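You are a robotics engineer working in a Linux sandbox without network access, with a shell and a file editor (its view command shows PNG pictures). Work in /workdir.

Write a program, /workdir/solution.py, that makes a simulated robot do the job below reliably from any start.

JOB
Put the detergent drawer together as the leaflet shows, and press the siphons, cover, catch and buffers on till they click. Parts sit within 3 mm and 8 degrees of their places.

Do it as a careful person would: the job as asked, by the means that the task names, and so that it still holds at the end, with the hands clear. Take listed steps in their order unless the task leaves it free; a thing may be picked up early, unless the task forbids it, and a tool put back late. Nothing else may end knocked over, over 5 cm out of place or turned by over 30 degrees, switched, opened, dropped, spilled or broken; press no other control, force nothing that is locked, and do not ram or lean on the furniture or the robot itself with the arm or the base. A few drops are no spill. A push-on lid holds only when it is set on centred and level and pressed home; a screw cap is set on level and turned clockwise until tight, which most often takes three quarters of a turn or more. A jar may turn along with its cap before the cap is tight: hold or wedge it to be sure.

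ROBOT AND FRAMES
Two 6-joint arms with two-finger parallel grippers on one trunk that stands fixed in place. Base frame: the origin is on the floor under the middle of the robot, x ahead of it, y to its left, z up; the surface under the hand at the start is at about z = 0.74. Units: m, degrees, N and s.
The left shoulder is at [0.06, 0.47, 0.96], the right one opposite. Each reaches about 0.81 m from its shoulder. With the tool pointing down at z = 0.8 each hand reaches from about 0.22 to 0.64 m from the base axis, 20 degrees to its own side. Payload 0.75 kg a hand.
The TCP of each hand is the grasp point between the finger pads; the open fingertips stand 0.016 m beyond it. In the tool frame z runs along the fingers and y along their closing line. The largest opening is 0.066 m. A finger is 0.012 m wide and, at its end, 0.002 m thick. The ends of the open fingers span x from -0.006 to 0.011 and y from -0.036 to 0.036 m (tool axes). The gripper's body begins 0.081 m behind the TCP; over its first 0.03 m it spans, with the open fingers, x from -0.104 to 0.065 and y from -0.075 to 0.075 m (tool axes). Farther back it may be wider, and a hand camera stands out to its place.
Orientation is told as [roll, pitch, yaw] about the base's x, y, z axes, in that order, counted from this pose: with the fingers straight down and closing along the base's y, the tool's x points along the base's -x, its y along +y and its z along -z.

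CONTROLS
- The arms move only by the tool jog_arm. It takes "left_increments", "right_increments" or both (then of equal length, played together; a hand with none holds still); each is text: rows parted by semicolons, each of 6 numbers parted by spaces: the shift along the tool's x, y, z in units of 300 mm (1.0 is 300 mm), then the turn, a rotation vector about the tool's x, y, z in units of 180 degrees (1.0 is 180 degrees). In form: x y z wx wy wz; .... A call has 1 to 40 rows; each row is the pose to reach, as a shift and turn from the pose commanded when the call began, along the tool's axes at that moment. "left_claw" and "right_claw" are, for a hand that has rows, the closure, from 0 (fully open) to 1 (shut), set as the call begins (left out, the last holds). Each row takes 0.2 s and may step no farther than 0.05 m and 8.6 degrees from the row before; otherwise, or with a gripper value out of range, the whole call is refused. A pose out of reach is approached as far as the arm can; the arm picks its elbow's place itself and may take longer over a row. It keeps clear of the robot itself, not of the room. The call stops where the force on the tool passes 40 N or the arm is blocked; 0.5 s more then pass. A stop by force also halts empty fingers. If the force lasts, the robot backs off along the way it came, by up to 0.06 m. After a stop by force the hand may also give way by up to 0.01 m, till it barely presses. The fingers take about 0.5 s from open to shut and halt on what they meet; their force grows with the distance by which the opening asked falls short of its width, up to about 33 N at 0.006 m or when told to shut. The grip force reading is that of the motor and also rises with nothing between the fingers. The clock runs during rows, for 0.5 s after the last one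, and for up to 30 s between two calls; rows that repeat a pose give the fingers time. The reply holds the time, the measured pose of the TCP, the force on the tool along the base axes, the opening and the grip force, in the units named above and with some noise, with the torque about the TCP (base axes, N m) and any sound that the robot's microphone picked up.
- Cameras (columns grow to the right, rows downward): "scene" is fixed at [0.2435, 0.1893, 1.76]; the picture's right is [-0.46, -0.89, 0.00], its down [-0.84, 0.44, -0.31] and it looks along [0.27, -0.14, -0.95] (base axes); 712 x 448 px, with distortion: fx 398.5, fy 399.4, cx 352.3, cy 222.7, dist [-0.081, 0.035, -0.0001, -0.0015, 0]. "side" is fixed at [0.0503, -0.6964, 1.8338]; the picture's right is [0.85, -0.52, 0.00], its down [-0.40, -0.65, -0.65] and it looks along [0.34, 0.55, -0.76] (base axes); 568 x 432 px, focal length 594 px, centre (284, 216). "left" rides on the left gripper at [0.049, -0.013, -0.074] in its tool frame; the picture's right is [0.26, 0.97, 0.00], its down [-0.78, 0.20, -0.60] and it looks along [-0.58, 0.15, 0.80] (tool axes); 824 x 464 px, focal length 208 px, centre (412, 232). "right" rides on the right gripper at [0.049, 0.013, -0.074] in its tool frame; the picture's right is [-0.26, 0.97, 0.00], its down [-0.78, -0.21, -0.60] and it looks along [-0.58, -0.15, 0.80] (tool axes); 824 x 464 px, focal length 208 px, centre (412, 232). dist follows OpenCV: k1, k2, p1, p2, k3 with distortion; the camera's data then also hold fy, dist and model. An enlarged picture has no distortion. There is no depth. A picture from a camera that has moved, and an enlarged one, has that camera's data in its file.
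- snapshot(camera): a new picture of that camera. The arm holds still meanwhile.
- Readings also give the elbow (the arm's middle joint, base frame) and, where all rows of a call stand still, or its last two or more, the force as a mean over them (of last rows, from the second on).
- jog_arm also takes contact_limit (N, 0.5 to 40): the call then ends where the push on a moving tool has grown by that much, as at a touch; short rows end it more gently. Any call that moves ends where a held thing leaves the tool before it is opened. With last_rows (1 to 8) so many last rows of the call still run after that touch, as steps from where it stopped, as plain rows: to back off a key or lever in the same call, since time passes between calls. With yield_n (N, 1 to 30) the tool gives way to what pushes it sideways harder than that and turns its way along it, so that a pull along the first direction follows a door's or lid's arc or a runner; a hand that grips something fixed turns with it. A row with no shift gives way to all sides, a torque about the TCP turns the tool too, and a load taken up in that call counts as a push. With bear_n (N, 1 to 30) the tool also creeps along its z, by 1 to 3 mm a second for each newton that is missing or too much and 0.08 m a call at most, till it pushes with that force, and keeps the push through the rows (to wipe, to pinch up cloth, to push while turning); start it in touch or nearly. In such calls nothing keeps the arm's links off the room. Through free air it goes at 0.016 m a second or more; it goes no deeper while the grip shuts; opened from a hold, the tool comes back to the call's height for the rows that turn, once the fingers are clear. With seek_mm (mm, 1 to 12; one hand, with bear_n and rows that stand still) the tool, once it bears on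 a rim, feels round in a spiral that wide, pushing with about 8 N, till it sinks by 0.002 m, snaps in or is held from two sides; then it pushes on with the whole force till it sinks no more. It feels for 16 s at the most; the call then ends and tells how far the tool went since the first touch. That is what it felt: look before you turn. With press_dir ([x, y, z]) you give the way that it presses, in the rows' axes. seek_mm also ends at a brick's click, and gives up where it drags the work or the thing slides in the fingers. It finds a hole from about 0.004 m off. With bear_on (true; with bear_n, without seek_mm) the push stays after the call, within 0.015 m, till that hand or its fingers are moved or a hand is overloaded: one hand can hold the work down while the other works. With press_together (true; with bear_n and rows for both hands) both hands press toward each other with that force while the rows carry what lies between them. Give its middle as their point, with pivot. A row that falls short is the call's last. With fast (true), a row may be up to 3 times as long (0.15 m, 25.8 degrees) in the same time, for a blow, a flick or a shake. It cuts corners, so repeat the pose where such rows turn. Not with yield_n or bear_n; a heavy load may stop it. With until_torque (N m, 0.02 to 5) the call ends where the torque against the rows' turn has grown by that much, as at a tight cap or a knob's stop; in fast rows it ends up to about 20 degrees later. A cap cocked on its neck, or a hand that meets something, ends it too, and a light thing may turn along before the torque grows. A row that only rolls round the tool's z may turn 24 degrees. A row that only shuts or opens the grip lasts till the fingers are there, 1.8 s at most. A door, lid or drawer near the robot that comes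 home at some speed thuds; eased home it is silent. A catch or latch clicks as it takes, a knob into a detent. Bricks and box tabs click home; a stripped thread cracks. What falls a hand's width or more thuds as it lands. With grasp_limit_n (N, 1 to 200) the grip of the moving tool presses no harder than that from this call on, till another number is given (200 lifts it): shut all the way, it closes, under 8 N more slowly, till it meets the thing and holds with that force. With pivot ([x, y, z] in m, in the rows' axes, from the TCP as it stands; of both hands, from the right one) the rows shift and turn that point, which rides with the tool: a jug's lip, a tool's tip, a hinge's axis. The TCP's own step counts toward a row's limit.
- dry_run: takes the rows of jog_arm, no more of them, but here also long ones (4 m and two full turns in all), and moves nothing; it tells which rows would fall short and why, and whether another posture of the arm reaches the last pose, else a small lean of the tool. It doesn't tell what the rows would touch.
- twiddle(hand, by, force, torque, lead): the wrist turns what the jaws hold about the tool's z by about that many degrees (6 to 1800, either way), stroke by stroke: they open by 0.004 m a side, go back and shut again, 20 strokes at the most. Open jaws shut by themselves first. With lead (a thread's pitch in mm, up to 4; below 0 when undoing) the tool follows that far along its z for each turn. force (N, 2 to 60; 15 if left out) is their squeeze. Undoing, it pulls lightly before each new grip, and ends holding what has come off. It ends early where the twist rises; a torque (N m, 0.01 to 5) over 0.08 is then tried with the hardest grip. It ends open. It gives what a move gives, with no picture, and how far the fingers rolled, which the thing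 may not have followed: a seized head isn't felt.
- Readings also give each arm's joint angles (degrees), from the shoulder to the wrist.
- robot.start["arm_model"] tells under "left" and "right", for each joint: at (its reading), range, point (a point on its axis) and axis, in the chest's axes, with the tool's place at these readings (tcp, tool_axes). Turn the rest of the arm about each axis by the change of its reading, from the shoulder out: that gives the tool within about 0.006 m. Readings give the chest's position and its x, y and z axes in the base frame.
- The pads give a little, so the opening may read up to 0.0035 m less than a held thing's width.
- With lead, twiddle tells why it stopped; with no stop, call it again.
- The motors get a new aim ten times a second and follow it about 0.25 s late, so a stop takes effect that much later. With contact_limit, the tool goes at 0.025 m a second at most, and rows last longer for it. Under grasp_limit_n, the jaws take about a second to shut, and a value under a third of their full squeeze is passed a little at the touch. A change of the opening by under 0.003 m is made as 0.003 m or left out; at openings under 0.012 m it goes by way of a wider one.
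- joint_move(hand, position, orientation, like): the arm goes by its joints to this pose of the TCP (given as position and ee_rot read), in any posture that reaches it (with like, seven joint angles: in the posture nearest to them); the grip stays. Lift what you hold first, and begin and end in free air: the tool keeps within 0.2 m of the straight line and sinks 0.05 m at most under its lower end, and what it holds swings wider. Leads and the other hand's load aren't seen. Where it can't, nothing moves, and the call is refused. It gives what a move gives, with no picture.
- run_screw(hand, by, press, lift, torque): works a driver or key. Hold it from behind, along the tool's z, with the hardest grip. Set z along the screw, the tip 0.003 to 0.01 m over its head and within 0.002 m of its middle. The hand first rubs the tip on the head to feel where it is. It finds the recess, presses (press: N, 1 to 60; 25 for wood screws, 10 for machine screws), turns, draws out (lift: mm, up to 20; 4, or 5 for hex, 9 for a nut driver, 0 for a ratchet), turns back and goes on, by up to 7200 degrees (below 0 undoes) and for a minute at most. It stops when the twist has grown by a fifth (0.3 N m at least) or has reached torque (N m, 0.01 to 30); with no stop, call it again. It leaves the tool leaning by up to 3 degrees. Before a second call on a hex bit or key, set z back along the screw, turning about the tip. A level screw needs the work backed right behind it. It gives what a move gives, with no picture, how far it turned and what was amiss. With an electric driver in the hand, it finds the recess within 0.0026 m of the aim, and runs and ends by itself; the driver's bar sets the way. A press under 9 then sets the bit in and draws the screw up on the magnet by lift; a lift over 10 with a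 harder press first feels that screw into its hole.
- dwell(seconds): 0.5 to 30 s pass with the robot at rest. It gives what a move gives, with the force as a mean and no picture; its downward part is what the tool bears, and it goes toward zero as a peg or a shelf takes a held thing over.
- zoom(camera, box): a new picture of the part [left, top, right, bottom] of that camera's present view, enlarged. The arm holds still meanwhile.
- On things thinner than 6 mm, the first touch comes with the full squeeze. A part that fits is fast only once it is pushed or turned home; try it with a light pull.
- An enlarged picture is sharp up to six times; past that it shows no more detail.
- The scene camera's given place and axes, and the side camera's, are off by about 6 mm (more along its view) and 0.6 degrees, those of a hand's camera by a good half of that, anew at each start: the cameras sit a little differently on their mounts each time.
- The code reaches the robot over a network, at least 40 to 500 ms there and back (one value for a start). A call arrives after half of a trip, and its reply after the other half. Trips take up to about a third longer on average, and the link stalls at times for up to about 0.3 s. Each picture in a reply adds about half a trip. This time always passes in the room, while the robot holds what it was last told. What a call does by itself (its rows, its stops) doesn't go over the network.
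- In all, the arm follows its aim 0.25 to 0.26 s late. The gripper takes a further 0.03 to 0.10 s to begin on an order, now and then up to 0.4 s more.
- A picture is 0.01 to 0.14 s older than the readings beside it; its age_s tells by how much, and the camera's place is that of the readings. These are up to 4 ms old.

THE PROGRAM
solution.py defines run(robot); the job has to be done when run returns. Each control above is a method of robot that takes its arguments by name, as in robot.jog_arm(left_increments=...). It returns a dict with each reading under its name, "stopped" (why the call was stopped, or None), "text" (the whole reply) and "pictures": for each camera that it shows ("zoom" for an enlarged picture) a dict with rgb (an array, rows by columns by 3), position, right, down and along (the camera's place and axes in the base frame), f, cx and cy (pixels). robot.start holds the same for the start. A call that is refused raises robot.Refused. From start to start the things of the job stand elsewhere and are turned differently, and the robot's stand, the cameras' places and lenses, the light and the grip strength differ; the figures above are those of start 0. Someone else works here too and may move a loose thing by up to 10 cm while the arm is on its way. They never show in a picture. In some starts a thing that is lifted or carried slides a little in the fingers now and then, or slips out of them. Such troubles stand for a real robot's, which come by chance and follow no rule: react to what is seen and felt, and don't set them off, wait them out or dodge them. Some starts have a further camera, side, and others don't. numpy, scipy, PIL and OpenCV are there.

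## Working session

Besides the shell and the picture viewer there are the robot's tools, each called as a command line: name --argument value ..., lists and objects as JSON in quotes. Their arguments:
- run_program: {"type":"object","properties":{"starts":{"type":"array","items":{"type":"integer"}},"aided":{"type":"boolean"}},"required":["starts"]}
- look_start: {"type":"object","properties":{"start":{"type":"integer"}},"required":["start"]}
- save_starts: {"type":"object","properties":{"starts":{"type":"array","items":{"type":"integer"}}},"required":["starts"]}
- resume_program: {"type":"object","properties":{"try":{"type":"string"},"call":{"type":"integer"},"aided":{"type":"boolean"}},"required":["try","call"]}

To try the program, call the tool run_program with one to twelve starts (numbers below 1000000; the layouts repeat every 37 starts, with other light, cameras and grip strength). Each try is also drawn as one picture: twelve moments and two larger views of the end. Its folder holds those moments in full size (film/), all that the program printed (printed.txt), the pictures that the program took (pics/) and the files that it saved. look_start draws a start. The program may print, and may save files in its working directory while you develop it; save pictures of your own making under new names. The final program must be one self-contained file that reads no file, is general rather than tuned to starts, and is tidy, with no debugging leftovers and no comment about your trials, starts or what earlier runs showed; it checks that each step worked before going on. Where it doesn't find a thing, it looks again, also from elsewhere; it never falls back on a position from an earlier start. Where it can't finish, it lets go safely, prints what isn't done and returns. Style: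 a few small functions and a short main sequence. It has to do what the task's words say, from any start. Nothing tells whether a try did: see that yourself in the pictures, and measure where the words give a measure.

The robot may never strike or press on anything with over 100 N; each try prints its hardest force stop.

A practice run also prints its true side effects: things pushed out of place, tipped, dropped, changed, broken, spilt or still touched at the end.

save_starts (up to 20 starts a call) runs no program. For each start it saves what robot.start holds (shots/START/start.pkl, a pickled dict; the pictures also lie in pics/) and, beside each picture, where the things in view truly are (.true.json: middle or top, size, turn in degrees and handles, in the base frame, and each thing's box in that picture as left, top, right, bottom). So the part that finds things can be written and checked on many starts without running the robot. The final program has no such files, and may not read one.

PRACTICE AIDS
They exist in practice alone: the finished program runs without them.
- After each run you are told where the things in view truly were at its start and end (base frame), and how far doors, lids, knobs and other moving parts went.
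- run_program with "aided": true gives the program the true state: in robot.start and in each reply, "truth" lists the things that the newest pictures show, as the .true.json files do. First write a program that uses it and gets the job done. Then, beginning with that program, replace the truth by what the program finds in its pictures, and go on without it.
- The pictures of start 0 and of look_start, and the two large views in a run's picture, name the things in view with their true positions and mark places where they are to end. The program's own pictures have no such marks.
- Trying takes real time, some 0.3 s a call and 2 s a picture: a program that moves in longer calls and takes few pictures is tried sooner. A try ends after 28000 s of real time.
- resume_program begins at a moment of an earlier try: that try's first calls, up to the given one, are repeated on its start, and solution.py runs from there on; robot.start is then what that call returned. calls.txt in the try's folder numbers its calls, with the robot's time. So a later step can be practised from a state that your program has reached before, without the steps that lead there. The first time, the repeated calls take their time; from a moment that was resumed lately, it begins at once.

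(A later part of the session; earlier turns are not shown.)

```bash
cd /workdir && cat src/50_arm* src/60_plan*
```

```text
# ---------------------------------------------------------------- the arms

UPPER_ARM, FOREARM, HAND = np.array([0.05955, 0, 0.3]), 0.3, 0.1997
LIMITS = np.radians([[-170, -95, 27, -165, 12, -170], [170, 68.5, 165, 165, 120, 170]])
STIFFNESS = np.array([43, 265, 227, 10, 37, 10.4])
SAG = np.radians([0, 0.155, 0.113, 0, 0, 0])            # of the joints, for each N m of their load
RUB = np.radians([0, 0.06, 0, 0, 0, 0])                 # their play in friction, for each N m
JITTER = np.radians([0.05, 0.15, 0.3, 0.1, 0.2, 0.1])   # by how much the motors miss an aim
DOWN = np.diag([-1.0, 1, -1])
WIDEST = 0.066


def about_y(angle):
    c, s = np.cos(angle), np.sin(angle)
    return np.array([[c, 0, s], [0, 1, 0], [-s, 0, c]])


def about_z(angle):
    c, s = np.cos(angle), np.sin(angle)
    return np.array([[c, -s, 0], [s, c, 0], [0, 0, 1]])


def chain(q):
    """The tool's pose from the shoulder, and each joint's axis and a point on it."""
    waist = about_z(q[0])
    fore = waist @ about_y(q[1] + q[2])
    rolled = fore @ about_z(q[3])
    tool = rolled @ about_y(q[4]) @ about_z(q[5])
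    elbow = waist @ about_y(q[1]) @ UPPER_ARM
    wrist = elbow + FOREARM * fore[:, 2]
    axes = np.array([Z, waist[:, 1], waist[:, 1], fore[:, 2], rolled[:, 1], tool[:, 2]])
    return pose(wrist + HAND * tool[:, 2], tool), axes, np.array([0 * Z, 0 * Z, elbow, wrist, wrist, wrist])


def joints_of(T):
    """The joint angles for a pose of the tool from the shoulder; out of reach the elbow is straight."""
    wrist = T[:3, 3] - HAND * T[:3, 2]
    upper, crank = np.linalg.norm(UPPER_ARM), np.arctan2(UPPER_ARM[0], UPPER_ARM[2])
    bend = np.arccos(np.clip((wrist @ wrist - upper ** 2 - FOREARM ** 2) / (2 * upper * FOREARM), -1, 1))
    lean = np.arctan2(np.hypot(*wrist[:2]), wrist[2]) - np.arctan2(FOREARM * np.sin(bend), upper + FOREARM * np.cos(bend))
    waist = np.arctan2(wrist[1], wrist[0])
    M = (about_z(waist) @ about_y(lean + bend)).T @ T[:3, :3]
    return np.array([waist, lean - crank, bend + crank, np.arctan2(M[1, 2], M[0, 2]), np.arccos(np.clip(M[2, 2], -1, 1)),
                     np.arctan2(M[2, 1], -M[2, 0])])


def gravity(q):
    """The torques of the arm's own weight."""
    T, axes, points = chain(q)
    centres = np.array([points[2] / 2, (points[2] + points[3]) / 2, points[3] + 0.08 * T[:3, 2]])
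    weights = np.array([7.8, 6.9, 8.8]) * (np.arange(6)[:, None] < [2, 4, 6])
    levers = weights @ centres - weights.sum(1)[:, None] * points
    return levers[:, 0] * axes[:, 1] - levers[:, 1] * axes[:, 0]


def rows_for(a, b):
    step = gap(chain(b)[0], chain(a)[0])
    return int(max(np.linalg.norm(step[:3]) / 0.044, np.linalg.norm(step[3:]) / (7.4 * DEG))) + 1


class Kinematics:
    """Where the tool truly is for the joint readings: offsets and sag of the joints, nudges of tool and base."""
    SPREAD = np.r_[[0.04] * 6, 1e-6, 0.005, 0.005, 0.01, 0.01, 1e-6, [0.0007] * 3, [0.005] * 3, 0.01, 0.01, 0.003, [0.004] * 3]

    def __init__(self, shoulder, errors):
        self.errors = errors
        self.offsets, self.sag, tool, base = (errors * self.SPREAD).reshape(4, 6)
        self.base, self.tip = nudged(pose(shoulder), base), nudged(np.eye(4), tool)

    def tool(self, q):
        return self.base @ chain(q + self.offsets + self.sag * gravity(q))[0] @ self.tip

    def joints(self, T, rounds=3):
        q = true = joints_of(inv(self.base) @ T @ inv(self.tip)) - self.offsets
        for _ in range(rounds):
            q = true - self.sag * gravity(q)
        return q


def fingers(opening):
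    half = opening / 2 / MM
    corners = [(x, half + y, z) for xs, ys, z in (((-2, 8), (0, 1.6), 16), ((-18.6, 16.9), (4.5, 22.5), -30))
               for x in xs for y in ys]
    return [Solid(np.multiply(corners, (1, side, 1)), BLACK, sharp=False) for side in SIDES]


def knuckles(opening):
    """The fingers' roots, with some room to spare."""
    half = opening / 2 / MM
    corners = [(x, half + y, z) for xs, ys, z in (((-20, 18), (4, 24), -29), ((-31, 32), (5, 32), -51), ((-24, 24), (0, 36), -76))
               for x in xs for y in ys]
    return [Solid(np.multiply(corners, (1, side, 1)), BLACK) for side in SIDES]


class Arm:
    """One arm. It keeps the aim of its motors, and learns how far the joints trail that aim."""

    def __init__(self, robot, side):
        self.robot, self.side, start = robot, side, robot.start
        self.shoulder = np.add(start['chest position'], start['arm_model'][side]['point'][1])
        self.model = Kinematics(self.shoulder, np.zeros(24))
        self.bias, self.friction = np.radians([[0, 0, 0, 0, 0.14, 0], [0.08, 0.4, 0.43, 0.14, 0.25, 0.13]])
        self.clicks, self.held, self.grip = 0, None, None
        self.read(start)
        self.aim, self.mount = self.q, inv(self.tool) @ View(start['pictures'][side]).pose
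        self.rest = joints_of(pose((0.18, 0.08 * np.sign(self.shoulder[1]), 0.09), DOWN))

    @property
    def tool(self):
        return self.model.tool(self.q)

    def read(self, reply):
        turn = Rotation.from_euler('xyz', reply[f'{self.side}_ee_rot'], degrees=True).as_matrix() @ DOWN
        self.q = joints_of(pose(reply[f'{self.side}_position'] - self.shoulder, turn))
        self.opening, self.reply = reply[f'{self.side}_gripper_width'], reply
        self.clicks += 'click' in reply['text']

    def start(self):
        """Go to the place of rest; from then on the aim of the motors is known."""
        self.read(self.robot.joint_move(hand=self.side, position=list(self.shoulder + chain(self.rest)[0][:3, 3]),
                                        orientation=[0, 0, 0]))
        self.aim = self.rest

    def play(self, aims, **options):
        """Send the motors through these aims, one a row unless that is too long a step."""
        aims = [q for a, b in zip([self.aim] + aims, aims) for q in np.linspace(a, b, rows_for(a, b) + 1)[1:]]
        for first in range(0, len(aims), 24):
            back = inv(chain(self.aim)[0])
            steps = [back @ chain(q)[0] for q in aims[first:first + 24]]
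            rows = ';'.join(' '.join(f'{v:.6f}' for v in (*T[:3, 3] / 0.3, *rotvec(T[:3, :3]) / np.pi)) for T in steps)
            self.read(self.robot.jog_arm(**{f'{self.side}_increments': rows}, **options))
            self.aim = aims[first:first + 24][-1]
            if self.reply['stopped']:
                self.aim = self.q
                raise Trouble(f'the {self.side} arm stopped: {self.reply["stopped"]}')

    def aim_for(self, q, ways=0):
        """The aim at which the joints come to rest at q, when they have moved these ways."""
        load = gravity(q)
        return q - SAG * load - self.bias + (self.friction + RUB * abs(load)) * np.clip(ways / JITTER, -1, 1)

    def follow(self, path, free=True):
        """Take the joints along the path; what they miss its end by in free air is learnt from."""
        ways = path - np.r_[[self.q] * 3, path][:len(path)]
        aims = [self.aim_for(q, way) for q, way in zip(path, ways)]
        self.play(aims + aims[-1:] * (1 + (len(path) > 4)))
        miss = free * (abs(ways[-1]) > JITTER) * np.clip(self.q - path[-1], -3 * JITTER, 3 * JITTER)
        self.bias += 0.1 * miss
        self.friction = np.maximum(self.friction - 0.07 * miss * np.sign(ways[-1]), 0)

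    def move(self, goal, step=0.012, free=True):
        """Move the tool straight to the goal."""
        way = gap(goal, self.tool)
        count = int(max(np.linalg.norm(way[:3]) / step, np.linalg.norm(way[3:]) / (3 * DEG))) + 1
        path = np.array([self.model.joints(nudged(goal, way * (k / count - 1))) for k in range(1, count + 1)])
        if (path < LIMITS[0] - 4 * DEG).any() or (path > LIMITS[1] + np.radians([4, 1.5, 4, 4, 4, 4])).any():
            raise Trouble(f'the {self.side} arm does not reach')
        self.follow(path, free)

    def settle(self, goal, tolerance, point=(0, 0, 0), tries=4):
        """Move to the goal until this point of the tool is within the tolerance of it, sideways above all."""
        for _ in range(tries):
            self.move(goal)
            if np.linalg.norm((apply(self.tool, point) - apply(goal, point)) * [1, 1, 0.6]) < tolerance:
                return

    def push(self, point, force):
        """Push with this point of the tool, by the springs of the joints."""
        T, axes, points = chain(self.q)
        bends = np.cross(axes, apply(T, point) - points) @ force / STIFFNESS
        aim = self.aim_for(self.q, bends) + bends
        self.play([(self.aim + aim) / 2, aim, aim])

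    def relax(self):
        """Aim at where the arm is, so that it pushes on nothing."""
        self.push((0, 0, 0), 0 * Z)

    def open_to(self, opening):
        self.play([self.aim] * 4, **{f'{self.side}_claw': float(np.clip(1 - opening / WIDEST, 0, 1))})

    def view(self, points=None, most=3):
        """A view from the hand's camera: all of it, or enlarged round the points."""
        eye = self.tool @ self.mount
        if points is None:
            return View(self.robot.snapshot(camera=self.side)['pictures'][self.side], eye)
        return enlarged(self.robot, self.side, eye, points, most)

    def fit(self, view, solids, guess, spread, others=()):
        """Fit solids in a view from the hand, in which the fingers hide part of the scene."""
        return Fit([view], solids, guess, spread, [(fingers(self.opening), self.tool), *others],
                   veil=[(knuckles(self.opening), self.tool)], spacing=4)

# ---------------------------------------------------------------- room for the hands

def skin(solids, spacing):
    """Points all over the solids' faces."""
    points = []
    for solid in solids:
        for a, b, c in solid.corners[ConvexHull(solid.corners).simplices]:
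            count = int(max(np.linalg.norm([b - a, c - a, c - b], axis=1)) / spacing) + 1
            i, j = np.triu_indices(count + 1)
            points.append(a + np.outer(i, b - a) / count + np.outer(count - j, c - a) / count)
    points = np.concatenate(points)
    return points[np.unique(np.rint(points / spacing * 1.5), axis=0, return_index=True)[1]]


FINGER = np.r_[skin(fingers(0)[1:], 2.5 * MM), skin(knuckles(0)[1:], 6 * MM)]
PALM = skin([box((-42, 25), (-81, 81), (-106, -69), BLACK), box((33, 67), (-31, 31), (-95, -62), BLACK),
             box((-45, 45), (-50, 50), (-190, -100), BLACK),
             Solid([(x, y, z) for x, z in ((-60, -118), (-107, -89), (-122, -125), (-74, -147)) for y in (-32, 32)], BLACK)], 10 * MM)


def hand_points(opening):
    finger = FINGER + opening / 2 * Y
    return np.r_[finger, finger * [1, -1, 1], PALM]


class Relief:
    """The height of what stands on the table, each thing grown sideways by the margin."""
    STEP, FIRST, SIZE = MM, np.array([0.1, -0.75]), np.array([950, 1500])

    def __init__(self, things, margin):
        heights = np.full(self.SIZE, TABLE, np.float32)
        for solids, T in things:
            for solid in solids:
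                cells = (apply(T, solid.corners)[:, :2] - self.FIRST) / self.STEP
                low, high = np.clip([cells.min(0), cells.max(0) + 2], 0, self.SIZE).astype(int)
                x, y = (self.FIRST[k] + self.STEP * np.arange(low[k], high[k]) for k in (0, 1))
                normals = solid.planes[:, :3] @ T[:3, :3].T
                room = normals @ T[:3, 3] - solid.planes[:, 3] + 0.5 * self.STEP * np.hypot(*normals.T[:2])
                levels = (room - x[:, None, None] * normals[:, 0] - y[:, None] * normals[:, 1]) / (normals[:, 2] + 1e-9)
                upward = normals[:, 2] + 1e-9 > 0
                top, bottom = levels[..., upward].min(-1), levels[..., ~upward].max(-1)
                window = heights[low[0]:high[0], low[1]:high[1]]
                np.maximum(window, np.where(top > bottom, top, 0), out=window, casting='unsafe')
        size = 2 * round(margin / self.STEP) + 1
        self.heights = cv2.dilate(heights, cv2.getStructuringElement(cv2.MORPH_ELLIPSE, (size, size)))

    def headroom(self, T, points):
        """How far the points, at the pose T, are above everything."""
        points = apply(T, points)
        i, j = np.clip(np.rint((points[:, :2] - self.FIRST) / self.STEP).astype(int), 0, self.SIZE - 1).T
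        return (points[:, 2] - self.heights[i, j]).min()


def reaches(q):
    return (q > LIMITS[0]).all() and (q < LIMITS[1]).all()


def travel(arm, world, goal):
    """Swing the arm to the joint angles of the goal, arching over whatever is in the way."""
    relief = Relief(world.others(arm.held), 12 * MM)
    points = hand_points(arm.opening)
    if arm.held:
        points = np.r_[points, apply(arm.grip, skin(arm.held.solids, 8 * MM))]
    ends = [relief.headroom(arm.model.tool(q), points) for q in (arm.q, goal)]
    for arch in np.radians([0, 4, 8, 14, 22, 32, 45]):
        def way(t):
            return arm.q + (goal - arm.q) * t + arch * np.sin(np.pi * t) ** 0.7 * np.array([0, -1, 1, 0, 0, 0])

        fine = np.linspace(0, 1 - 1e-9, 60)
        tools = [arm.model.tool(way(t)) for t in fine]
        wanted = np.minimum(0.025, np.minimum(ends[0] + 0.1 * fine, ends[1] + 0.1 * (1 - fine)) - 0.004)
        if all(relief.headroom(T, points) > least for T, least in zip(tools, wanted)):
            steps = np.array([gap(b, a) for a, b in zip(tools, tools[1:])])
            rows = np.maximum(np.linalg.norm(steps[:, :3], axis=1) / 0.036, np.linalg.norm(steps[:, 3:], axis=1) / (6.5 * DEG))
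            done = np.r_[0, np.cumsum(rows + 1e-9)]
            pace = np.r_[0.2, 0.5, 0.8, np.ones(int(done[-1])), 0.8, 0.5, 0.25, 0.1]
            return arm.follow(np.array([way(t) for t in np.interp(np.cumsum(pace) / pace.sum() * done[-1], done, fine)]))
    raise Trouble(f'the {arm.side} arm finds no free way')


# ---------------------------------------------------------------- choosing grasps

PINCH = np.array([2.5, 0, 8]) * MM
CLEAR = TABLE + 0.08
Plan = collections.namedtuple('Plan', 'cost arm grasp width start end')


def grasps(part):
    """Poses of the tool on the part, each with the width between the fingers and a cost."""
    for rank, (x, y, z, yaw, width) in enumerate(part.grips):
        for flip, lean in itertools.product((-90, 90), range(-48, 49, 4)):
            turn = about_z((yaw + flip) * DEG) @ about_y(lean * DEG) @ DOWN
            yield pose(np.array([x, y, z]) * MM - turn @ PINCH, turn), width * MM, abs(lean) / 10 + 0.5 * rank


def alike(part, T):
    """The poses in which the part looks as it does at T."""
    count = part.turns or 24
    return [T @ pose(rotation=about_z(2 * np.pi * k / count)) for k in range(count)]


def opening_for(width, spare):
    return max(width + spare, 0.0135)


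def raised(T, points):
    """T lifted till its points are clear of everything on the table."""
    return shifted(T, max(CLEAR - apply(T, points)[:, 2].min(), 0.03) * Z)


def strain(arm, relief, tool, points, rise):
    """How awkward it is to bring the tool straight down from rise above its pose; inf if it cannot be done."""
    q = arm.model.joints(tool, 1)
    if not reaches(q) or not reaches(arm.model.joints(shifted(tool, rise * Z), 1)):
        return np.inf
    if relief.headroom(tool, points) < 0.001:
        return np.inf
    _, shoulder, elbow, roll, pitch, twist = np.degrees(q)
    return (max(42 - elbow, 0) + max(shoulder - 62, 0) + max(25 - pitch, 0)) / 6 + abs(roll) / 60 + (twist / 110) ** 2


def plan_move(arms, world, part, start, end, early=0):
    """The easiest way for one of the arms to take the part at start and let it go early above end, or None."""
    here, there = (Relief(world.others(part) + [(part.solids, T)], 2 * MM) for T in (start, shifted(end, early * Z)))
    plans = []
    for arm, (grasp, width, cost) in itertools.product(arms, grasps(part)):
        ends = []
        for relief, poses, spare, lift in ((here, alike(part, start)[:1 if part.turns else None], 0.012, 0),
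                                           (there, alike(part, end), 0.007, early)):
            points = hand_points(opening_for(width, spare))
            ends.append(min(((strain(arm, relief, shifted(T @ grasp, lift * Z), points, CLEAR - T[2, 3] - lift), T) for T in poses),
                            key=lambda pair: pair[0]))
            if ends[-1][0] == np.inf:
                break
        else:
            plans.append(Plan(cost + ends[0][0] + ends[1][0], arm, grasp, width, ends[0][1], ends[1][1]))
    return min(plans, key=lambda plan: plan.cost, default=None)
```

```bash
cd /workdir && cat src/70_cal* src/80_sk*; cat dev/m2.py dev/hooks.py dev/build.sh dev/lg.sh dev/all.py
```

```text
# ---------------------------------------------------------------- calibrating an arm

def find_mount(arm):
    """Measure where the camera sits on the hand, from the outline of the fingers."""
    for opening in (0.04, 0.016):
        arm.open_to(opening)
        shape = fingers(arm.opening)
        view = arm.view(apply(arm.tool, np.concatenate([s.corners for s in shape])))
        fit = Fit([view], shape, arm.tool, spread_of([4 if opening > 0.03 else 1] * 3, [0.2] * 3),
                  veil=[(knuckles(arm.opening), arm.tool)])
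        if fit.score > 0.5:
            arm.mount = inv(fit.pose) @ view.pose


def lookouts(arm, target):
    """Joint angles from which the camera faces the target, in varied postures."""
    bearing = np.arctan2(*(target - arm.shoulder)[1::-1])
    outward = np.sign(arm.shoulder[1])
    for swing, reach, height, lean, roll, twist in ((0, 0.44, 0.2, 8, 0, 0), (-18, 0.52, 0.15, 25, 15, 20), (-3, 0.58, 0.14, 12, -20, -25),
                                                    (15, 0.56, 0.15, 30, 0, 10), (28, 0.5, 0.17, 10, 20, -15),
                                                    (8, 0.5, 0.13, -5, -10, 30)):
        place = np.r_[(arm.shoulder + about_z(bearing + outward * swing * DEG) @ X * reach)[:2], TABLE + height]
        heading = np.arctan2(*(target - place)[1::-1]) + outward * twist * DEG
        turn = about_z(heading) @ about_y(-lean * DEG) @ rot(outward * roll * DEG * X) @ DOWN
        yield np.clip(arm.model.joints(pose(place, turn)), LIMITS[0] + 5 * DEG, LIMITS[1] - 5 * DEG)


def sighting(arm, world, q, view, shift, turn):
    """The pose of the camera by the drawer and its mat in the view, and the weights of that measure."""
    tool = arm.model.tool(q)
    view.pose, T = tool @ arm.mount, world.drawer.pose
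    mat = [Solid(apply(inv(T) @ world.mat.pose, solid.corners) / MM, DARK) for solid in world.mat.solids]
    carry = np.eye(6)
    carry[:3, 3:] = np.cross(T[:3, 3] - view.pose[:3, 3], np.eye(3))
    fit = Fit([view], world.drawer.solids + mat, T, carry @ spread_of([shift] * 3, [turn] * 3),
              veil=[(fingers(arm.opening) + knuckles(arm.opening), tool)], spacing=3)
    doubt = np.linalg.inv(carry.T @ fit.information @ carry + np.eye(6)) + spread_of([0.5] * 3, [0.12] * 3) ** 2
    return (q, T @ inv(fit.pose) @ view.pose, np.linalg.cholesky(np.linalg.inv(doubt)).T) if fit.score > 0.45 else None


def learn(arm, sightings):
    """Fit the arm's errors to the sightings; give the number of sightings that agree."""
    def misses(errors):
        model = Kinematics(arm.shoulder, errors)
        return np.concatenate([errors] + [weights @ gap(seen, model.tool(q) @ arm.mount) for q, seen, weights in sightings])

    sightings = [s for s in sightings if s is not None]
    result = least_squares(misses, arm.model.errors, loss='soft_l1', f_scale=2, xtol=1e-3)
    arm.model = Kinematics(arm.shoulder, result.x)
    return (np.linalg.norm(result.fun[24:].reshape(-1, 6), axis=1) < 7).sum()


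def calibrate(arm, world):
    """Look at the drawer from several postures, and learn from that where the tool truly is."""
    find_mount(arm)
    arm.open_to(WIDEST)
    shots, sightings = [], []
    for goal in lookouts(arm, world.drawer.pose[:3, 3]):
        travel(arm, world, goal)
        shots.append((arm.q, arm.view()))
        sightings.append(sighting(arm, world, *shots[-1], *((8, 2) if any(sightings) else (12, 3.5))))
        learn(arm, sightings)
    agreeing = learn(arm, [sighting(arm, world, *shot, 3, 0.7) for shot in shots])
    travel(arm, world, arm.rest)
    if agreeing < 4:
        raise Trouble(f'the {arm.side} arm could not be calibrated')

# ---------------------------------------------------------------- taking and leaving things

TIP = np.array([[x, 0, 16] for x in (-2, 8)]) * MM


def look_at(arm, world, thing, spread, view=None):
    """Measure the thing's pose with the hand's camera."""
    view = view or arm.view(around(thing, thing.pose, 0.02))
    held = [(arm.held.solids, arm.tool @ arm.grip)] if arm.held else []
    guess, shift = thing.pose, np.eye(4)
    for narrowing in (1, 0.5):
        others = [(solids, shift @ T) for solids, T in world.others(thing, arm.held)]
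        fit = arm.fit(view, thing.solids, guess, spread * narrowing, others + held)
        guess, shift = fit.pose, fit.pose @ inv(thing.pose)
    if fit.score < 0.4 or fit.count < 12:
        raise Trouble(f'the {thing.name} is not where it was')
    world.put(thing, fit.pose)


def look_at_grip(arm, world, shift=2, turn=3):
    """Measure how the held part sits between the fingers."""
    part = arm.held
    view = arm.view(around(part, arm.tool @ arm.grip, 0.008), 6)
    tool, T = arm.tool, arm.tool @ arm.grip
    spread = np.kron(np.eye(2), tool[:3, :3]) @ spread_of((shift, 0.5, shift), (0.7, turn, 1.5))
    spread[:3, 3:] = np.cross(spread[3:, 3:].T, T[:3, 3] - apply(tool, PINCH)).T
    fit = arm.fit(view, part.solids, T, spread, world.others(part))
    if fit.score < 0.3:
        raise Trouble(f'the {part.name} is not in the fingers as it should be')
    arm.grip = inv(tool) @ fit.pose


def take_hold(arm, world, thing, plan):
    """Close the fingers on the thing, and check its width between them."""
    thing.pose = plan.start
    arm.open_to(opening_for(plan.width, 0.012))
    travel(arm, world, arm.model.joints(raised(thing.pose @ plan.grasp, TIP)))
    look_at(arm, world, thing, spread_of((4, 4, 1.5), (0.3, 0.3, 3 * (thing.turns > 0))))
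    goal = thing.pose @ plan.grasp
    arm.settle(shifted(goal, 0.014 * Z), 2.5 * MM)
    arm.settle(goal, 1.3 * MM)
    arm.open_to(0)
    if not plan.width - 4 * MM < arm.opening < plan.width + 2 * MM or arm.opening < 0.5 * MM:
        raise Trouble(f'the fingers did not close on the {thing.name}')
    arm.held, arm.grip, arm.width = thing, inv(plan.grasp), plan.width


def pick(arm, world, part, plan):
    take_hold(arm, world, part, plan)
    arm.move(shifted(arm.tool, 0.018 * Z), step=0.004, free=False)
    arm.move(raised(arm.tool, apply(arm.grip, part.corners)))
    look_at_grip(arm, world)


def let_go(arm, world):
    """Open the fingers and lift them straight off."""
    arm.relax()
    world.put(arm.held, arm.tool @ arm.grip)
    arm.held = None
    arm.open_to(opening_for(arm.width, 0.007))
    arm.move(raised(arm.tool, TIP), step=0.008)


def slide_drawer(arms, world, goal):
    """Take the drawer by its near wall and slide it to the goal."""
    drawer = world.drawer
    plan = plan_move(arms, world, drawer, drawer.pose, goal)
    if plan is None:
        raise Trouble('the drawer cannot be reached')
    arm = plan.arm
    rest(arms, world, arm)
    take_hold(arm, world, drawer, plan)
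    end = shifted(goal @ plan.grasp, 0.003 * Z)
    arm.move(pose([*arm.tool[:2, 3], end[2, 3]], arm.tool[:3, :3]), free=False)
    arm.move(end, step=0.008, free=False)
    arm.move(shifted(arm.tool, -0.005 * Z), free=False)
    let_go(arm, world)
    rest(arms, world)


def set_down(arm, world, T):
    """Stand the held part on the table."""
    part = arm.held
    travel(arm, world, arm.model.joints(raised(T @ inv(arm.grip), apply(arm.grip, part.corners))))
    look_at_grip(arm, world, 1, 1.5)
    arm.settle(shifted(T, 0.008 * Z) @ inv(arm.grip), 2 * MM)
    arm.move(shifted(T, -0.004 * Z) @ inv(arm.grip), step=0.004, free=False)
    let_go(arm, world)
    part.pose = T


def free_places(world, part, reserved=()):
    """Poses for the part on bare table, those in easiest reach first."""
    relief = Relief(world.others(part) + list(reserved), part.radius + 0.028)
    places = grid((0.33, 0.56), (-0.44, 0.45), 0.02).reshape(-1, 3)
    places = [p for p in places if relief.headroom(np.eye(4), [p]) > -0.001]
    places.sort(key=lambda p: abs(p[0] - 0.42) + 0.5 * abs(p[1] - 0.3 * np.sign(part.pose[1, 3])))
    yaws = [yaw_of(world.drawer.pose @ part.seat), yaw_of(part.pose), yaw_of(part.pose) + np.pi / 2][:3 if part.turns else 1]
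    return [pose(p, about_z(yaw)) for p in places[:12:3] for yaw in yaws]


def rest(arms, world, busy=None):
    """Take the arms out of the way, but for the busy one."""
    for arm in arms:
        if arm is not busy and abs(arm.q - arm.rest).max() > 5 * DEG:
            travel(arm, world, arm.rest)


def carry(arms, world, plan, part):
    rest(arms, world, plan.arm)
    pick(plan.arm, world, part, plan)


def clear_way(arms, world, goal):
    """Set aside the parts that stand where the drawer is to slide."""
    drawer = world.drawer
    lane = [([box((-150, 150), (-90, 90), (0, 50), WHITE)], shifted(goal, (drawer.pose - goal)[:3, 3] * k)) for k in (0, 0.5, 1)]
    relief = Relief(lane, 8 * MM)
    for part in world.parts:
        if not part.seated and relief.headroom(part.pose, part.corners) < -0.01:
            plans = (plan_move(arms, world, part, part.pose, T) for T in free_places(world, part, lane))
            plan = next(filter(None, plans))
            carry(arms, world, plan, part)
            set_down(plan.arm, world, plan.end)


# ---------------------------------------------------------------- seating the parts

SHIFTS = np.array([(0, 0), (0, 0), (1.3, 0), (-1.3, 0), (0, 1.3), (0, -1.3), (2.5, 0), (-2.5, 0), (1.3, 1.3), (-1.3, -1.3),
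                   (1.3, -1.3), (-1.3, 1.3)]) * MM


def heights(arm, seat):
    """How high the corners of the held part's underside are above the seat."""
    corners = arm.held.corners
    return apply(inv(seat) @ arm.tool @ arm.grip, corners[corners[:, 2] == 0])[:, 2]


def enter(arm, world, seat):
    """Bring the held part over its seat in the drawer, and lower it into its guides."""
    drawer, part = world.drawer, arm.held

    def tool_at(height, shift=(0, 0, 0)):
        return shifted(drawer.pose @ shifted(seat, height * Z) @ inv(arm.grip), shift)

    travel(arm, world, arm.model.joints(raised(tool_at(0), apply(arm.grip, part.corners))))
    look_at(arm, world, drawer, spread_of((4, 4, 2), (0.7, 0.7, 1.5)), arm.view())
    arm.move(tool_at(part.entry + 0.011))
    for ahead, across in SHIFTS:
        view = arm.view()
        look_at_grip(arm, world, 1, 1.5)
        look_at(arm, world, drawer, spread_of((2, 2, 1.5), (0.5, 0.5, 0.7)), view)
        forward = unit((arm.tool @ arm.mount)[:3, 2] * [1, 1, 0])
        shift = ahead * forward + across * np.cross(Z, forward)
        arm.settle(tool_at(part.entry + 0.005, shift), 1.5 * MM, arm.grip[:3, 3], tries=2)
        arm.move(tool_at(part.entry - 0.007, shift), step=0.007, free=False)
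        log('  tap', gap(inv(drawer.pose @ seat) @ arm.tool @ arm.grip, pose(part.entry * Z)) * [1e3, 1e3, 1e3, 57, 57, 57])
        if heights(arm, drawer.pose @ seat).mean() < part.entry - 0.0035:
            look_at_grip(arm, world, 1, 2)
            h = heights(arm, drawer.pose @ seat) - part.entry; log('  ends', h.min() * 1e3, h.max() * 1e3)
            if heights(arm, drawer.pose @ seat).max() < part.entry - 0.0025:
                return
        arm.move(tool_at(part.entry + 0.011), free=False)
    raise Trouble(f'the {part.name} does not go into its guides')


def push_home(arm, world, point):
    """Push ever harder with this point of the tool, till a click is heard."""
    for force in range(6, 43, 4):
        if not arm.clicks:
            arm.push(point, -force * world.drawer.pose[:3, 2])
            log('  push', force, arm.clicks, arm.reply[arm.side + '_force'], apply(arm.tool, point) * 1e3)
    arm.relax()


def press(arm, world, part):
    """Press on the part's top with the shut fingertips."""
    arm.open_to(0)
    look_at(arm, world, world.drawer, spread_of((2, 2, 1.5), (0.5, 0.5, 0.7)), arm.view())
    tip = TIP[apply(arm.tool, TIP)[:, 2].argmin()] if arm.tool[2, 2] > -0.98 else TIP.mean(0)
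    touch = shifted(arm.tool, apply(world.drawer.pose @ part.seat, part.height * Z) - apply(arm.tool, tip))
    arm.settle(shifted(touch, 0.012 * Z), 1.5 * MM, tip)
    arm.move(shifted(touch, -0.002 * Z), step=0.005, free=False)
    push_home(arm, world, tip)
    log('  pressed', gap(arm.tool, touch)[:3] * 1e3)
    arm.move(raised(arm.tool, TIP))


def install(arm, world, seat):
    """Put the held part into the drawer."""
    part, arm.clicks = arm.held, 0
    enter(arm, world, seat)
    up = world.drawer.pose[:3, 2]
    arm.move(shifted(arm.tool, ((part.early or -0.002) - heights(arm, world.drawer.pose @ seat).mean()) * up), step=0.006, free=False)
    log('  lowered', gap(inv(world.drawer.pose @ seat) @ arm.tool @ arm.grip, np.eye(4)) * [1e3, 1e3, 1e3, 57, 57, 57])
    if part.clicks and not part.early:
        push_home(arm, world, arm.grip[:3, 3])
    elif not part.early:
        arm.push(arm.grip[:3, 3], -4 * up)
    look_at_grip(arm, world, 1, 2)
    h = heights(arm, world.drawer.pose @ seat); log('  final', h.min() * 1e3, h.max() * 1e3)
    if h.max() > part.early + 0.005:
        raise Trouble(f'the {part.name} does not go down')
    let_go(arm, world)
    part.pose, part.seated = world.drawer.pose @ seat, True
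    if part.clicks and not arm.clicks:
        press(arm, world, part)


def plan_seating(arms, world, part, start):
    return plan_move(arms, world, part, start, world.drawer.pose @ part.seat, part.early)


def assemble(arms, world, part):
    plan = plan_seating(arms, world, part, part.pose)
    if plan is None:
        slot = [world.drawer.pose @ other.seat for other in world.parts if other is not part and other.grips == part.grips
                and other.base and not other.seated]
        for via in slot + free_places(world, part):
            first = plan_seating(arms, world, part, via) and plan_move(arms, world, part, part.pose, via)
            if first:
                carry(arms, world, first, part)
                if any(via is T for T in slot):
                    install(first.arm, world, inv(world.drawer.pose) @ first.end)
                    part.seated = False
                else:
                    set_down(first.arm, world, first.end)
                break
        plan = plan_seating(arms, world, part, part.pose)
    log('PLAN', part.name, plan.arm.side, 'cost %.1f' % plan.cost, 'lean %.0f' % np.degrees(np.arcsin(plan.grasp[2, 0])), plan.grasp[:3, 3] * 1e3, plan.width)
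    carry(arms, world, plan, part)
    install(plan.arm, world, inv(world.drawer.pose) @ plan.end)
RESUME = None
def run(real):
    if RESUME: robot, world, scene, arms = restore(RESUME, real)
    else:
        robot = Proxy(real); world = World(); scene = Scene(robot, world); arms = [Arm(robot, s) for s in ('left', 'right')]
        for a in arms: a.start()
        scene.level(); scene.survey()
        print('missing', [t.name for t in world.things if t.pose is None])
        for a in arms: calibrate(a, world)
        checkpoint('cal', robot, world, scene, arms)
    try:
        if world.drawer.pose[0, 3] > world.mat.pose[0, 3] - 0.05:
            goal = shifted(world.drawer.pose, -0.14 * world.drawer.pose[:3, 1])
            clear_way(arms, world, goal); slide_drawer(arms, world, goal)
            fit = scene.measure(world.drawer, world.drawer.pose, 2, 1.5); world.put(world.drawer, fit.pose)
            checkpoint('drag', robot, world, scene, arms)
        for part in world.parts:
            if not part.seated:
                if part.name == 'front':
                    slide_drawer(arms, world, shifted(world.drawer.pose, (world.mat.pose - world.drawer.pose)[:3, 3] * X + 0.001 * Z))
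                    fit = scene.measure(world.drawer, world.drawer.pose, 2, 1.5); world.put(world.drawer, fit.pose)
                assemble(arms, world, part); checkpoint(part.name, robot, world, scene, arms)
        rest(arms, world)
    except Trouble as t:
        print('TROUBLE', t); log(traceback.format_exc())
    print('real %.0f' % (time.time() - _T0), [p.name for p in world.parts if p.seated])

# ======== DEV HOOKS
import time, pickle, sys, traceback
np.set_printoptions(precision=2, suppress=True, linewidth=200)
_N = [0]; LOG = open('log.txt', 'w'); _T0 = time.time(); _R = [None]
def log(*a): print('%4.0f' % (time.time() - _T0), *a, file=LOG, flush=True)
def overlay(view, solids, T, others, veil):
    im = np.ascontiguousarray(view.rgb.astype(np.uint8)[:, :, ::-1])
    e = Edges(view, solids, T, list(others), list(veil), 4, 4)
    if e.count:
        for p, tt in zip(e.pixels, e.matches(T, 1.0)[1]):
            cv2.circle(im, (int(p[0] * 16), int(p[1] * 16)), 14, (0, 200, 0) if tt > 0.3 else (0, 0, 255), -1, cv2.LINE_AA, 4)
    return im
_init = Fit.__init__
def _fit(self, views, solids, guess, spread, others=(), veil=(), **kw):
    t = time.time(); _init(self, views, solids, guess, spread, others, veil, **kw); _N[0] += 1
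    f = sys._getframe(1)
    while f.f_code.co_name.startswith('<'): f = f.f_back
    th = f.f_locals.get('thing') or f.f_locals.get('part'); g = gap(self.pose, guess)
    log('  fit', _N[0], f.f_code.co_name, th.name if th else '', 's%.2f n%d' % (self.score, self.count), (g[:3] * 1e3).round(1), (g[3:] / DEG).round(1), '%.1fs' % (time.time() - t))
    for k, v in enumerate(views): cv2.imwrite('f%03d_%d.jpg' % (_N[0], k), overlay(v, solids, self.pose, others, veil), [1, 90])
Fit.__init__ = _fit
_follow = Arm.follow
def _fol(self, path, free=True):
    _follow(self, path, free); g = gap(self.tool, self.model.tool(path[-1]))
    log('   move', self.side[0], len(path), 'q', np.degrees(path[-1]).round(), 'err', (g[:3] * 1e3).round(1), 'dq', np.degrees(self.q - path[-1]), '' if free else 'F %s' % self.reply[self.side + '_force'])
Arm.follow = _fol
_learn = learn
def learn(arm, sightings):
    t = time.time(); n = _learn(arm, sightings); S = [s for s in sightings if s is not None]
    r = np.array([gap(seen @ inv(arm.mount), arm.model.tool(q)) for q, seen, w in S]).reshape(-1, 6)
    log('  learn', n, len(S), 'mm', np.linalg.norm(r[:, :3], axis=1) * 1e3, 'deg', np.linalg.norm(r[:, 3:], axis=1) / DEG, 'off', arm.model.offsets / DEG, '%.1fs' % (time.time() - t))
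    return n
class Proxy:
    """Counts calls; keeps the first start for resumed runs."""
    def __init__(self, robot, start=None): self.robot = robot; self.start = start or robot.start; self.Refused = robot.Refused; self.n = 0
    def __getattr__(self, k):
        if k.startswith('__'): raise AttributeError(k)
        def call(**kw):
            self.n += 1; r = getattr(self.robot, k)(**kw)
            if r.get('stopped'): log('STOPPED', r['stopped'])
            extra = [l for l in r['text'].split('\n') if l and 'joints allow' not in l and not l.startswith(('left_', 'right_', 'time_s', 'chest'))]
            if extra and k == 'jog_arm': log('TEXT', extra)
            return r
        return call
def checkpoint(name, robot, world, scene, arms):
    st = dict(n=robot.n, start=robot.start, things={t.name: (t.pose, getattr(t, 'seated', None)) for t in world.things}, eye=scene.eye,
              arms=[{k: v for k, v in a.__dict__.items() if k not in ('robot', 'model', 'held')} | {'errors': a.model.errors} for a in arms])
    pickle.dump(st, open('cp_%s.pkl' % name.replace(' ', '_'), 'wb')); log('CHECKPOINT', name, 'call', robot.n)
def restore(path, real):
    st = pickle.load(open(path, 'rb')); robot = Proxy(real, st['start']); robot.n = st['n']; world = World(); scene = Scene(robot, world); scene.eye = st['eye']
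    for t in world.things: t.pose, t.seated = st['things'][t.name]
    arms = [Arm(robot, s) for s in ('left', 'right')]
    for a, d in zip(arms, st['arms']): e = d.pop('errors'); a.__dict__.update(d); a.model = Kinematics(a.shoulder, e)
    return robot, world, scene, arms
#!/bin/bash
# usage: build.sh [main file]   (no argument: final program)
cd /workdir; if [ -z "$1" ]; then cat src/*.py > solution.py; else cat src/*.py dev/hooks.py $1 > solution.py; fi; python3 -m py_compile solution.py && wc -l solution.py
#!/bin/bash
# lg.sh RUN FROM [N] [TO]: compact log from a pattern on
awk -v a="$2" -v b="${4:-ZZZZ}" '$0~a{f=1} f{print} f&&$0~b{exit}' /workdir/runs/$1/log.txt | grep -v 'joints allow' | sed 's/  */ /g; s/\[ /[/g; s/\. / /g; s/\.\]/]/g; s/ [0-9.]*s$//' | cut -c1-170 | head -${3:-60}
import glob,pickle,sys,time,json
for f in sorted(glob.glob('/workdir/src/*.py')): exec(compile(open(f).read(),f,'exec'))
sys.path.insert(0,'/workdir/dev')
from mont import mont
np.set_printoptions(precision=2,suppress=True,linewidth=200)
TN={'drawer':'detergent drawer','far divider':'long divider','near divider':'long divider','green gate':'liquid gate','yellow baffle':'prewash baffle','cover':'softener cover','sieve':'powder sieve','far buffer':'rubber buffer','near buffer':'rubber buffer','catch':'release catch','front':'drawer front'}
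def truth(s): return json.load(open(f'/workdir/shots/{s}/pics/000_scene.true.json'))['things']
def true_gap(L,thing,T):
    c=apply(T,(thing.corners.min(0)+thing.corners.max(0))/2)
    M=[t for t in L if t['name']==TN.get(thing.name,thing.name)]
    if not M: return None
    t=min(M,key=lambda t:np.linalg.norm(t['centre']-c)); span=360/(thing.turns or 1e9)
    return np.r_[(c-t['centre'])*1e3,(yaw_of(T)/DEG-t['yaw']+span/2)%span-span/2]
def overlay(view,solids,T,others=(),veil=(),k=1,spacing=3,crop=None,im=None):
    if im is None: im=cv2.resize(view.rgb.astype(np.uint8)[:,:,::-1],None,fx=k,fy=k,interpolation=cv2.INTER_CUBIC)
    e=Edges(view,solids,T,list(others),list(veil),4,spacing)
    if e.count:
        w,t=e.matches(T,1.0)
        for p,tt in zip(e.pixels,t):
            q=(p+0.5)*k-0.5
            cv2.circle(im,(int(q[0]*16),int(q[1]*16)),10,(0,200,0) if tt>0.3 else (0,0,255),-1,cv2.LINE_AA,4)
    if crop is not None: im=im[crop[1]*k:crop[3]*k,crop[0]*k:crop[2]*k]
    return im
```

```bash
cd /workdir && ls runs | tail -5; ls runs/025_start4 | head -30; ls dev; cat shots/0/pics/000_scene.true.json | head -c 1500
```

```text
024_start1
024_start3
024_start4
025_start3
025_start4
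calls.txt
cp_cal.pkl
cp_drag.pkl
cp_far_divider.pkl
cp_green_gate.pkl
cp_near_divider.pkl
cp_yellow_baffle.pkl
f001_0.jpg
f002_0.jpg
f003_0.jpg
f004_0.jpg
f005_0.jpg
f006_0.jpg
f007_0.jpg
f008_0.jpg
f009_0.jpg
f010_0.jpg
f011_0.jpg
f012_0.jpg
f013_0.jpg
f014_0.jpg
f015_0.jpg
f016_0.jpg
f017_0.jpg
f018_0.jpg
f019_0.jpg
f020_0.jpg
f021_0.jpg
f022_0.jpg
f023_0.jpg
all.py
base0.py
build.sh
dimfit.py
dims0.py
e1.py
e2.py
e3.py
e4.py
hooks.py
i1.py
i2.py
i3.py
i4.py
i5.py
i6.py
i7.py
i8.py
id1.py
id2.py
id3.py
id4.py
id5.py
kin0.py
lg.sh
m1.py
m2.py
mont.py
p1.py
plot.py
s1.py
s2.py
s3.py
s4.py
t1.py
t10.py
t11.py
t12.py
t2.py
t3.py
t4.py
t5.py
t6.py
t7.py
t8.py
t9.py
tri.py
vt.py
{"time_s": 0.0, "things": [{"name": "long divider", "centre": [0.498, 0.311, 0.768], "size": [0.223, 0.009, 0.046], "yaw": 2.0, "tilt": 0, "foot_top_z": [0.745, 0.791], "box": [232, 240, 278, 321]}, {"name": "long divider", "centre": [0.5, 0.263, 0.768], "size": [0.223, 0.009, 0.046], "yaw": 2.0, "tilt": 0, "foot_top_z": [0.745, 0.791], "box": [250, 231, 295, 311]}, {"name": "liquid gate", "centre": [0.67, -0.213, 0.776], "size": [0.044, 0.004, 0.062], "yaw": -85.0, "tilt": 0, "foot_top_z": [0.745, 0.807], "box": [395, 128, 411, 145]}, {"name": "prewash baffle", "centre": [0.718, -0.208, 0.776], "size": [0.044, 0.004, 0.062], "yaw": -85.0, "tilt": 0, "foot_top_z": [0.745, 0.807], "box": [385, 116, 400, 133]}, {"name": "powder sieve", "centre": [0.634, -0.297, 0.771], "size": [0.058, 0.043, 0.062], "yaw": -103.0, "tilt": 0, "foot_top_z": [0.74, 0.802], "box": [421, 123, 448, 149]}, {"name": "drawer front", "centre": [0.596, 0.38, 0.77], "size": [0.032, 0.168, 0.06], "yaw": -91.0, "tilt": 0, "foot_top_z": [0.74, 0.8], "box": [197, 224, 237, 290]}, {"name": "blue siphon", "centre": [0.567, -0.186, 0.76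], "size": [0.016, 0.016, 0.04], "yaw": -105.0, "tilt": 0, "foot_top_z": [0.74, 0.78], "box": [409, 167, 417, 179]}, {"name": "pink siphon", "centre": [0.53, -0.186, 0.76], "size": [0.016, 0.016, 0.04], "yaw": -81.0, "tilt": 0, "foot_top_z": [0.74, 0.78], "box": [416, 179, 424, 190]}, {"name": "softener cover", "centre": [0.551, -0.31, 0.749], "size": [0.076, 0.044, 0.018], "yaw": 
```

View /workdir/start0/pics/000_side.png

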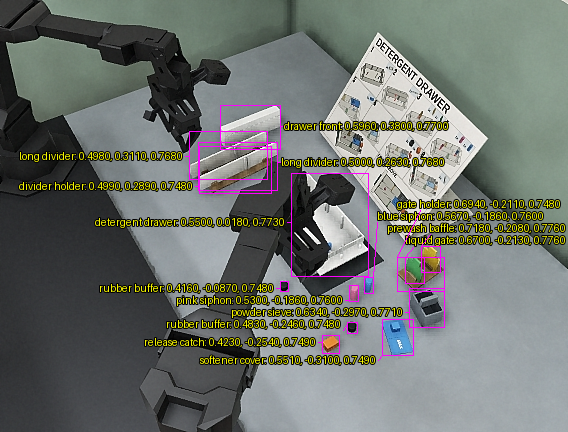

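```bash
cd /workdir && sed -i "s/self.clicks += 'click' in reply\['text'\]/self.clicks += 'snap' in reply['text'] or 'click' in reply['text']/" src/50_arm.py && sed -i "s#^RESUME = .*#RESUME = '/workdir/runs/025_start4/cp_yellow_baffle.pkl'#" dev/m2.py && dev/build.sh dev/m2.py && sed -n 200,208p runs/025_start4/calls.txt | cut -c1-150; grep -n "heard" runs/025_start4/log.txt | head
```

```text
1350 solution.py
200 344.8 s jog_arm
201 344.9 s zoom
202 346.4 s jog_arm
203 347.8 s jog_arm
204 349.4 s jog_arm
205 352.6 s jog_arm
206 357.4 s jog_arm
207 357.5 s zoom
208 359.3 s jog_arm
272: 456 TEXT ['heard: snap']
```

resume_program --try "025_start4" --call 204

```text
start 4: the program ran to its end; ended at 524 s after 145 calls; force stops 0; side effects: sd cover is still touched; picture: runs/026_start4/film.png
truly, at the start (base frame, m): long divider middle [0.507, 0.186, 0.768], turned 12.0 degrees; long divider middle [0.517, 0.139, 0.768], turned 12.0 degrees; liquid gate middle [0.683, -0.29, 0.776], turned -57.0 degrees; prewash baffle middle [0.723, -0.264, 0.776], turned -57.0 degrees; powder sieve middle [0.685, -0.394, 0.771], turned -56.0 degrees; drawer front middle [0.466, 0.298, 0.77], turned -68.0 degrees; blue siphon middle [0.558, -0.293, 0.76], turned -81.0 degrees; pink siphon middle [0.445, -0.36, 0.76], turned -113.0 degrees; softener cover middle [0.605, -0.353, 0.749], turned -89.0 degrees; rubber buffer middle [0.386, -0.262, 0.748], turned -120.0 degrees; rubber buffer middle [0.532, -0.339, 0.748], turned -112.0 degrees; release catch middle [0.43, -0.407, 0.749], turned -101.0 degrees; divider holder middle [0.512, 0.165, 0.748], turned -78.0 degrees; detergent drawer middle [0.55, -0.082, 0.773], turned -90.0 degrees; gate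 holder middle [0.703, -0.277, 0.748], turned -57.0 degrees
truly, at the end (base frame, m): long divider middle [0.434, -0.083, 0.769], turned 89.0 degrees; long divider middle [0.389, -0.081, 0.768], turned -91.0 degrees; liquid gate middle [0.367, -0.101, 0.776], turned -1.0 degrees; prewash baffle middle [0.456, -0.063, 0.778], turned -1.0 degrees; powder sieve middle [0.685, -0.394, 0.771], turned -56.0 degrees; drawer front middle [0.466, 0.298, 0.77], turned -68.0 degrees; blue siphon middle [0.41, -0.166, 0.767], turned -71.0 degrees; pink siphon middle [0.413, -0.02, 0.767], turned -107.0 degrees; softener cover middle [0.409, -0.128, 0.823], turned -91.0 degrees; rubber buffer middle [0.386, -0.262, 0.748], turned -120.0 degrees; rubber buffer middle [0.532, -0.339, 0.748], turned -112.0 degrees; release catch middle [0.43, -0.407, 0.749], turned -101.0 degrees; detergent drawer middle [0.411, -0.083, 0.772], turned -91.0 degrees; divider holder middle [0.512, 0.166, 0.748], turned -77.0 degrees; gate holder middle [0.701, -0.278, 0.748], turned -57.0 degrees; leaflet middle [0.824, 0.005, 0.873], turned -92.0 degrees
TROUBLE the cover does not go into its guides
real 681 ['far divider', 'near divider', 'green gate', 'yellow baffle', 'pink siphon', 'blue siphon']
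```

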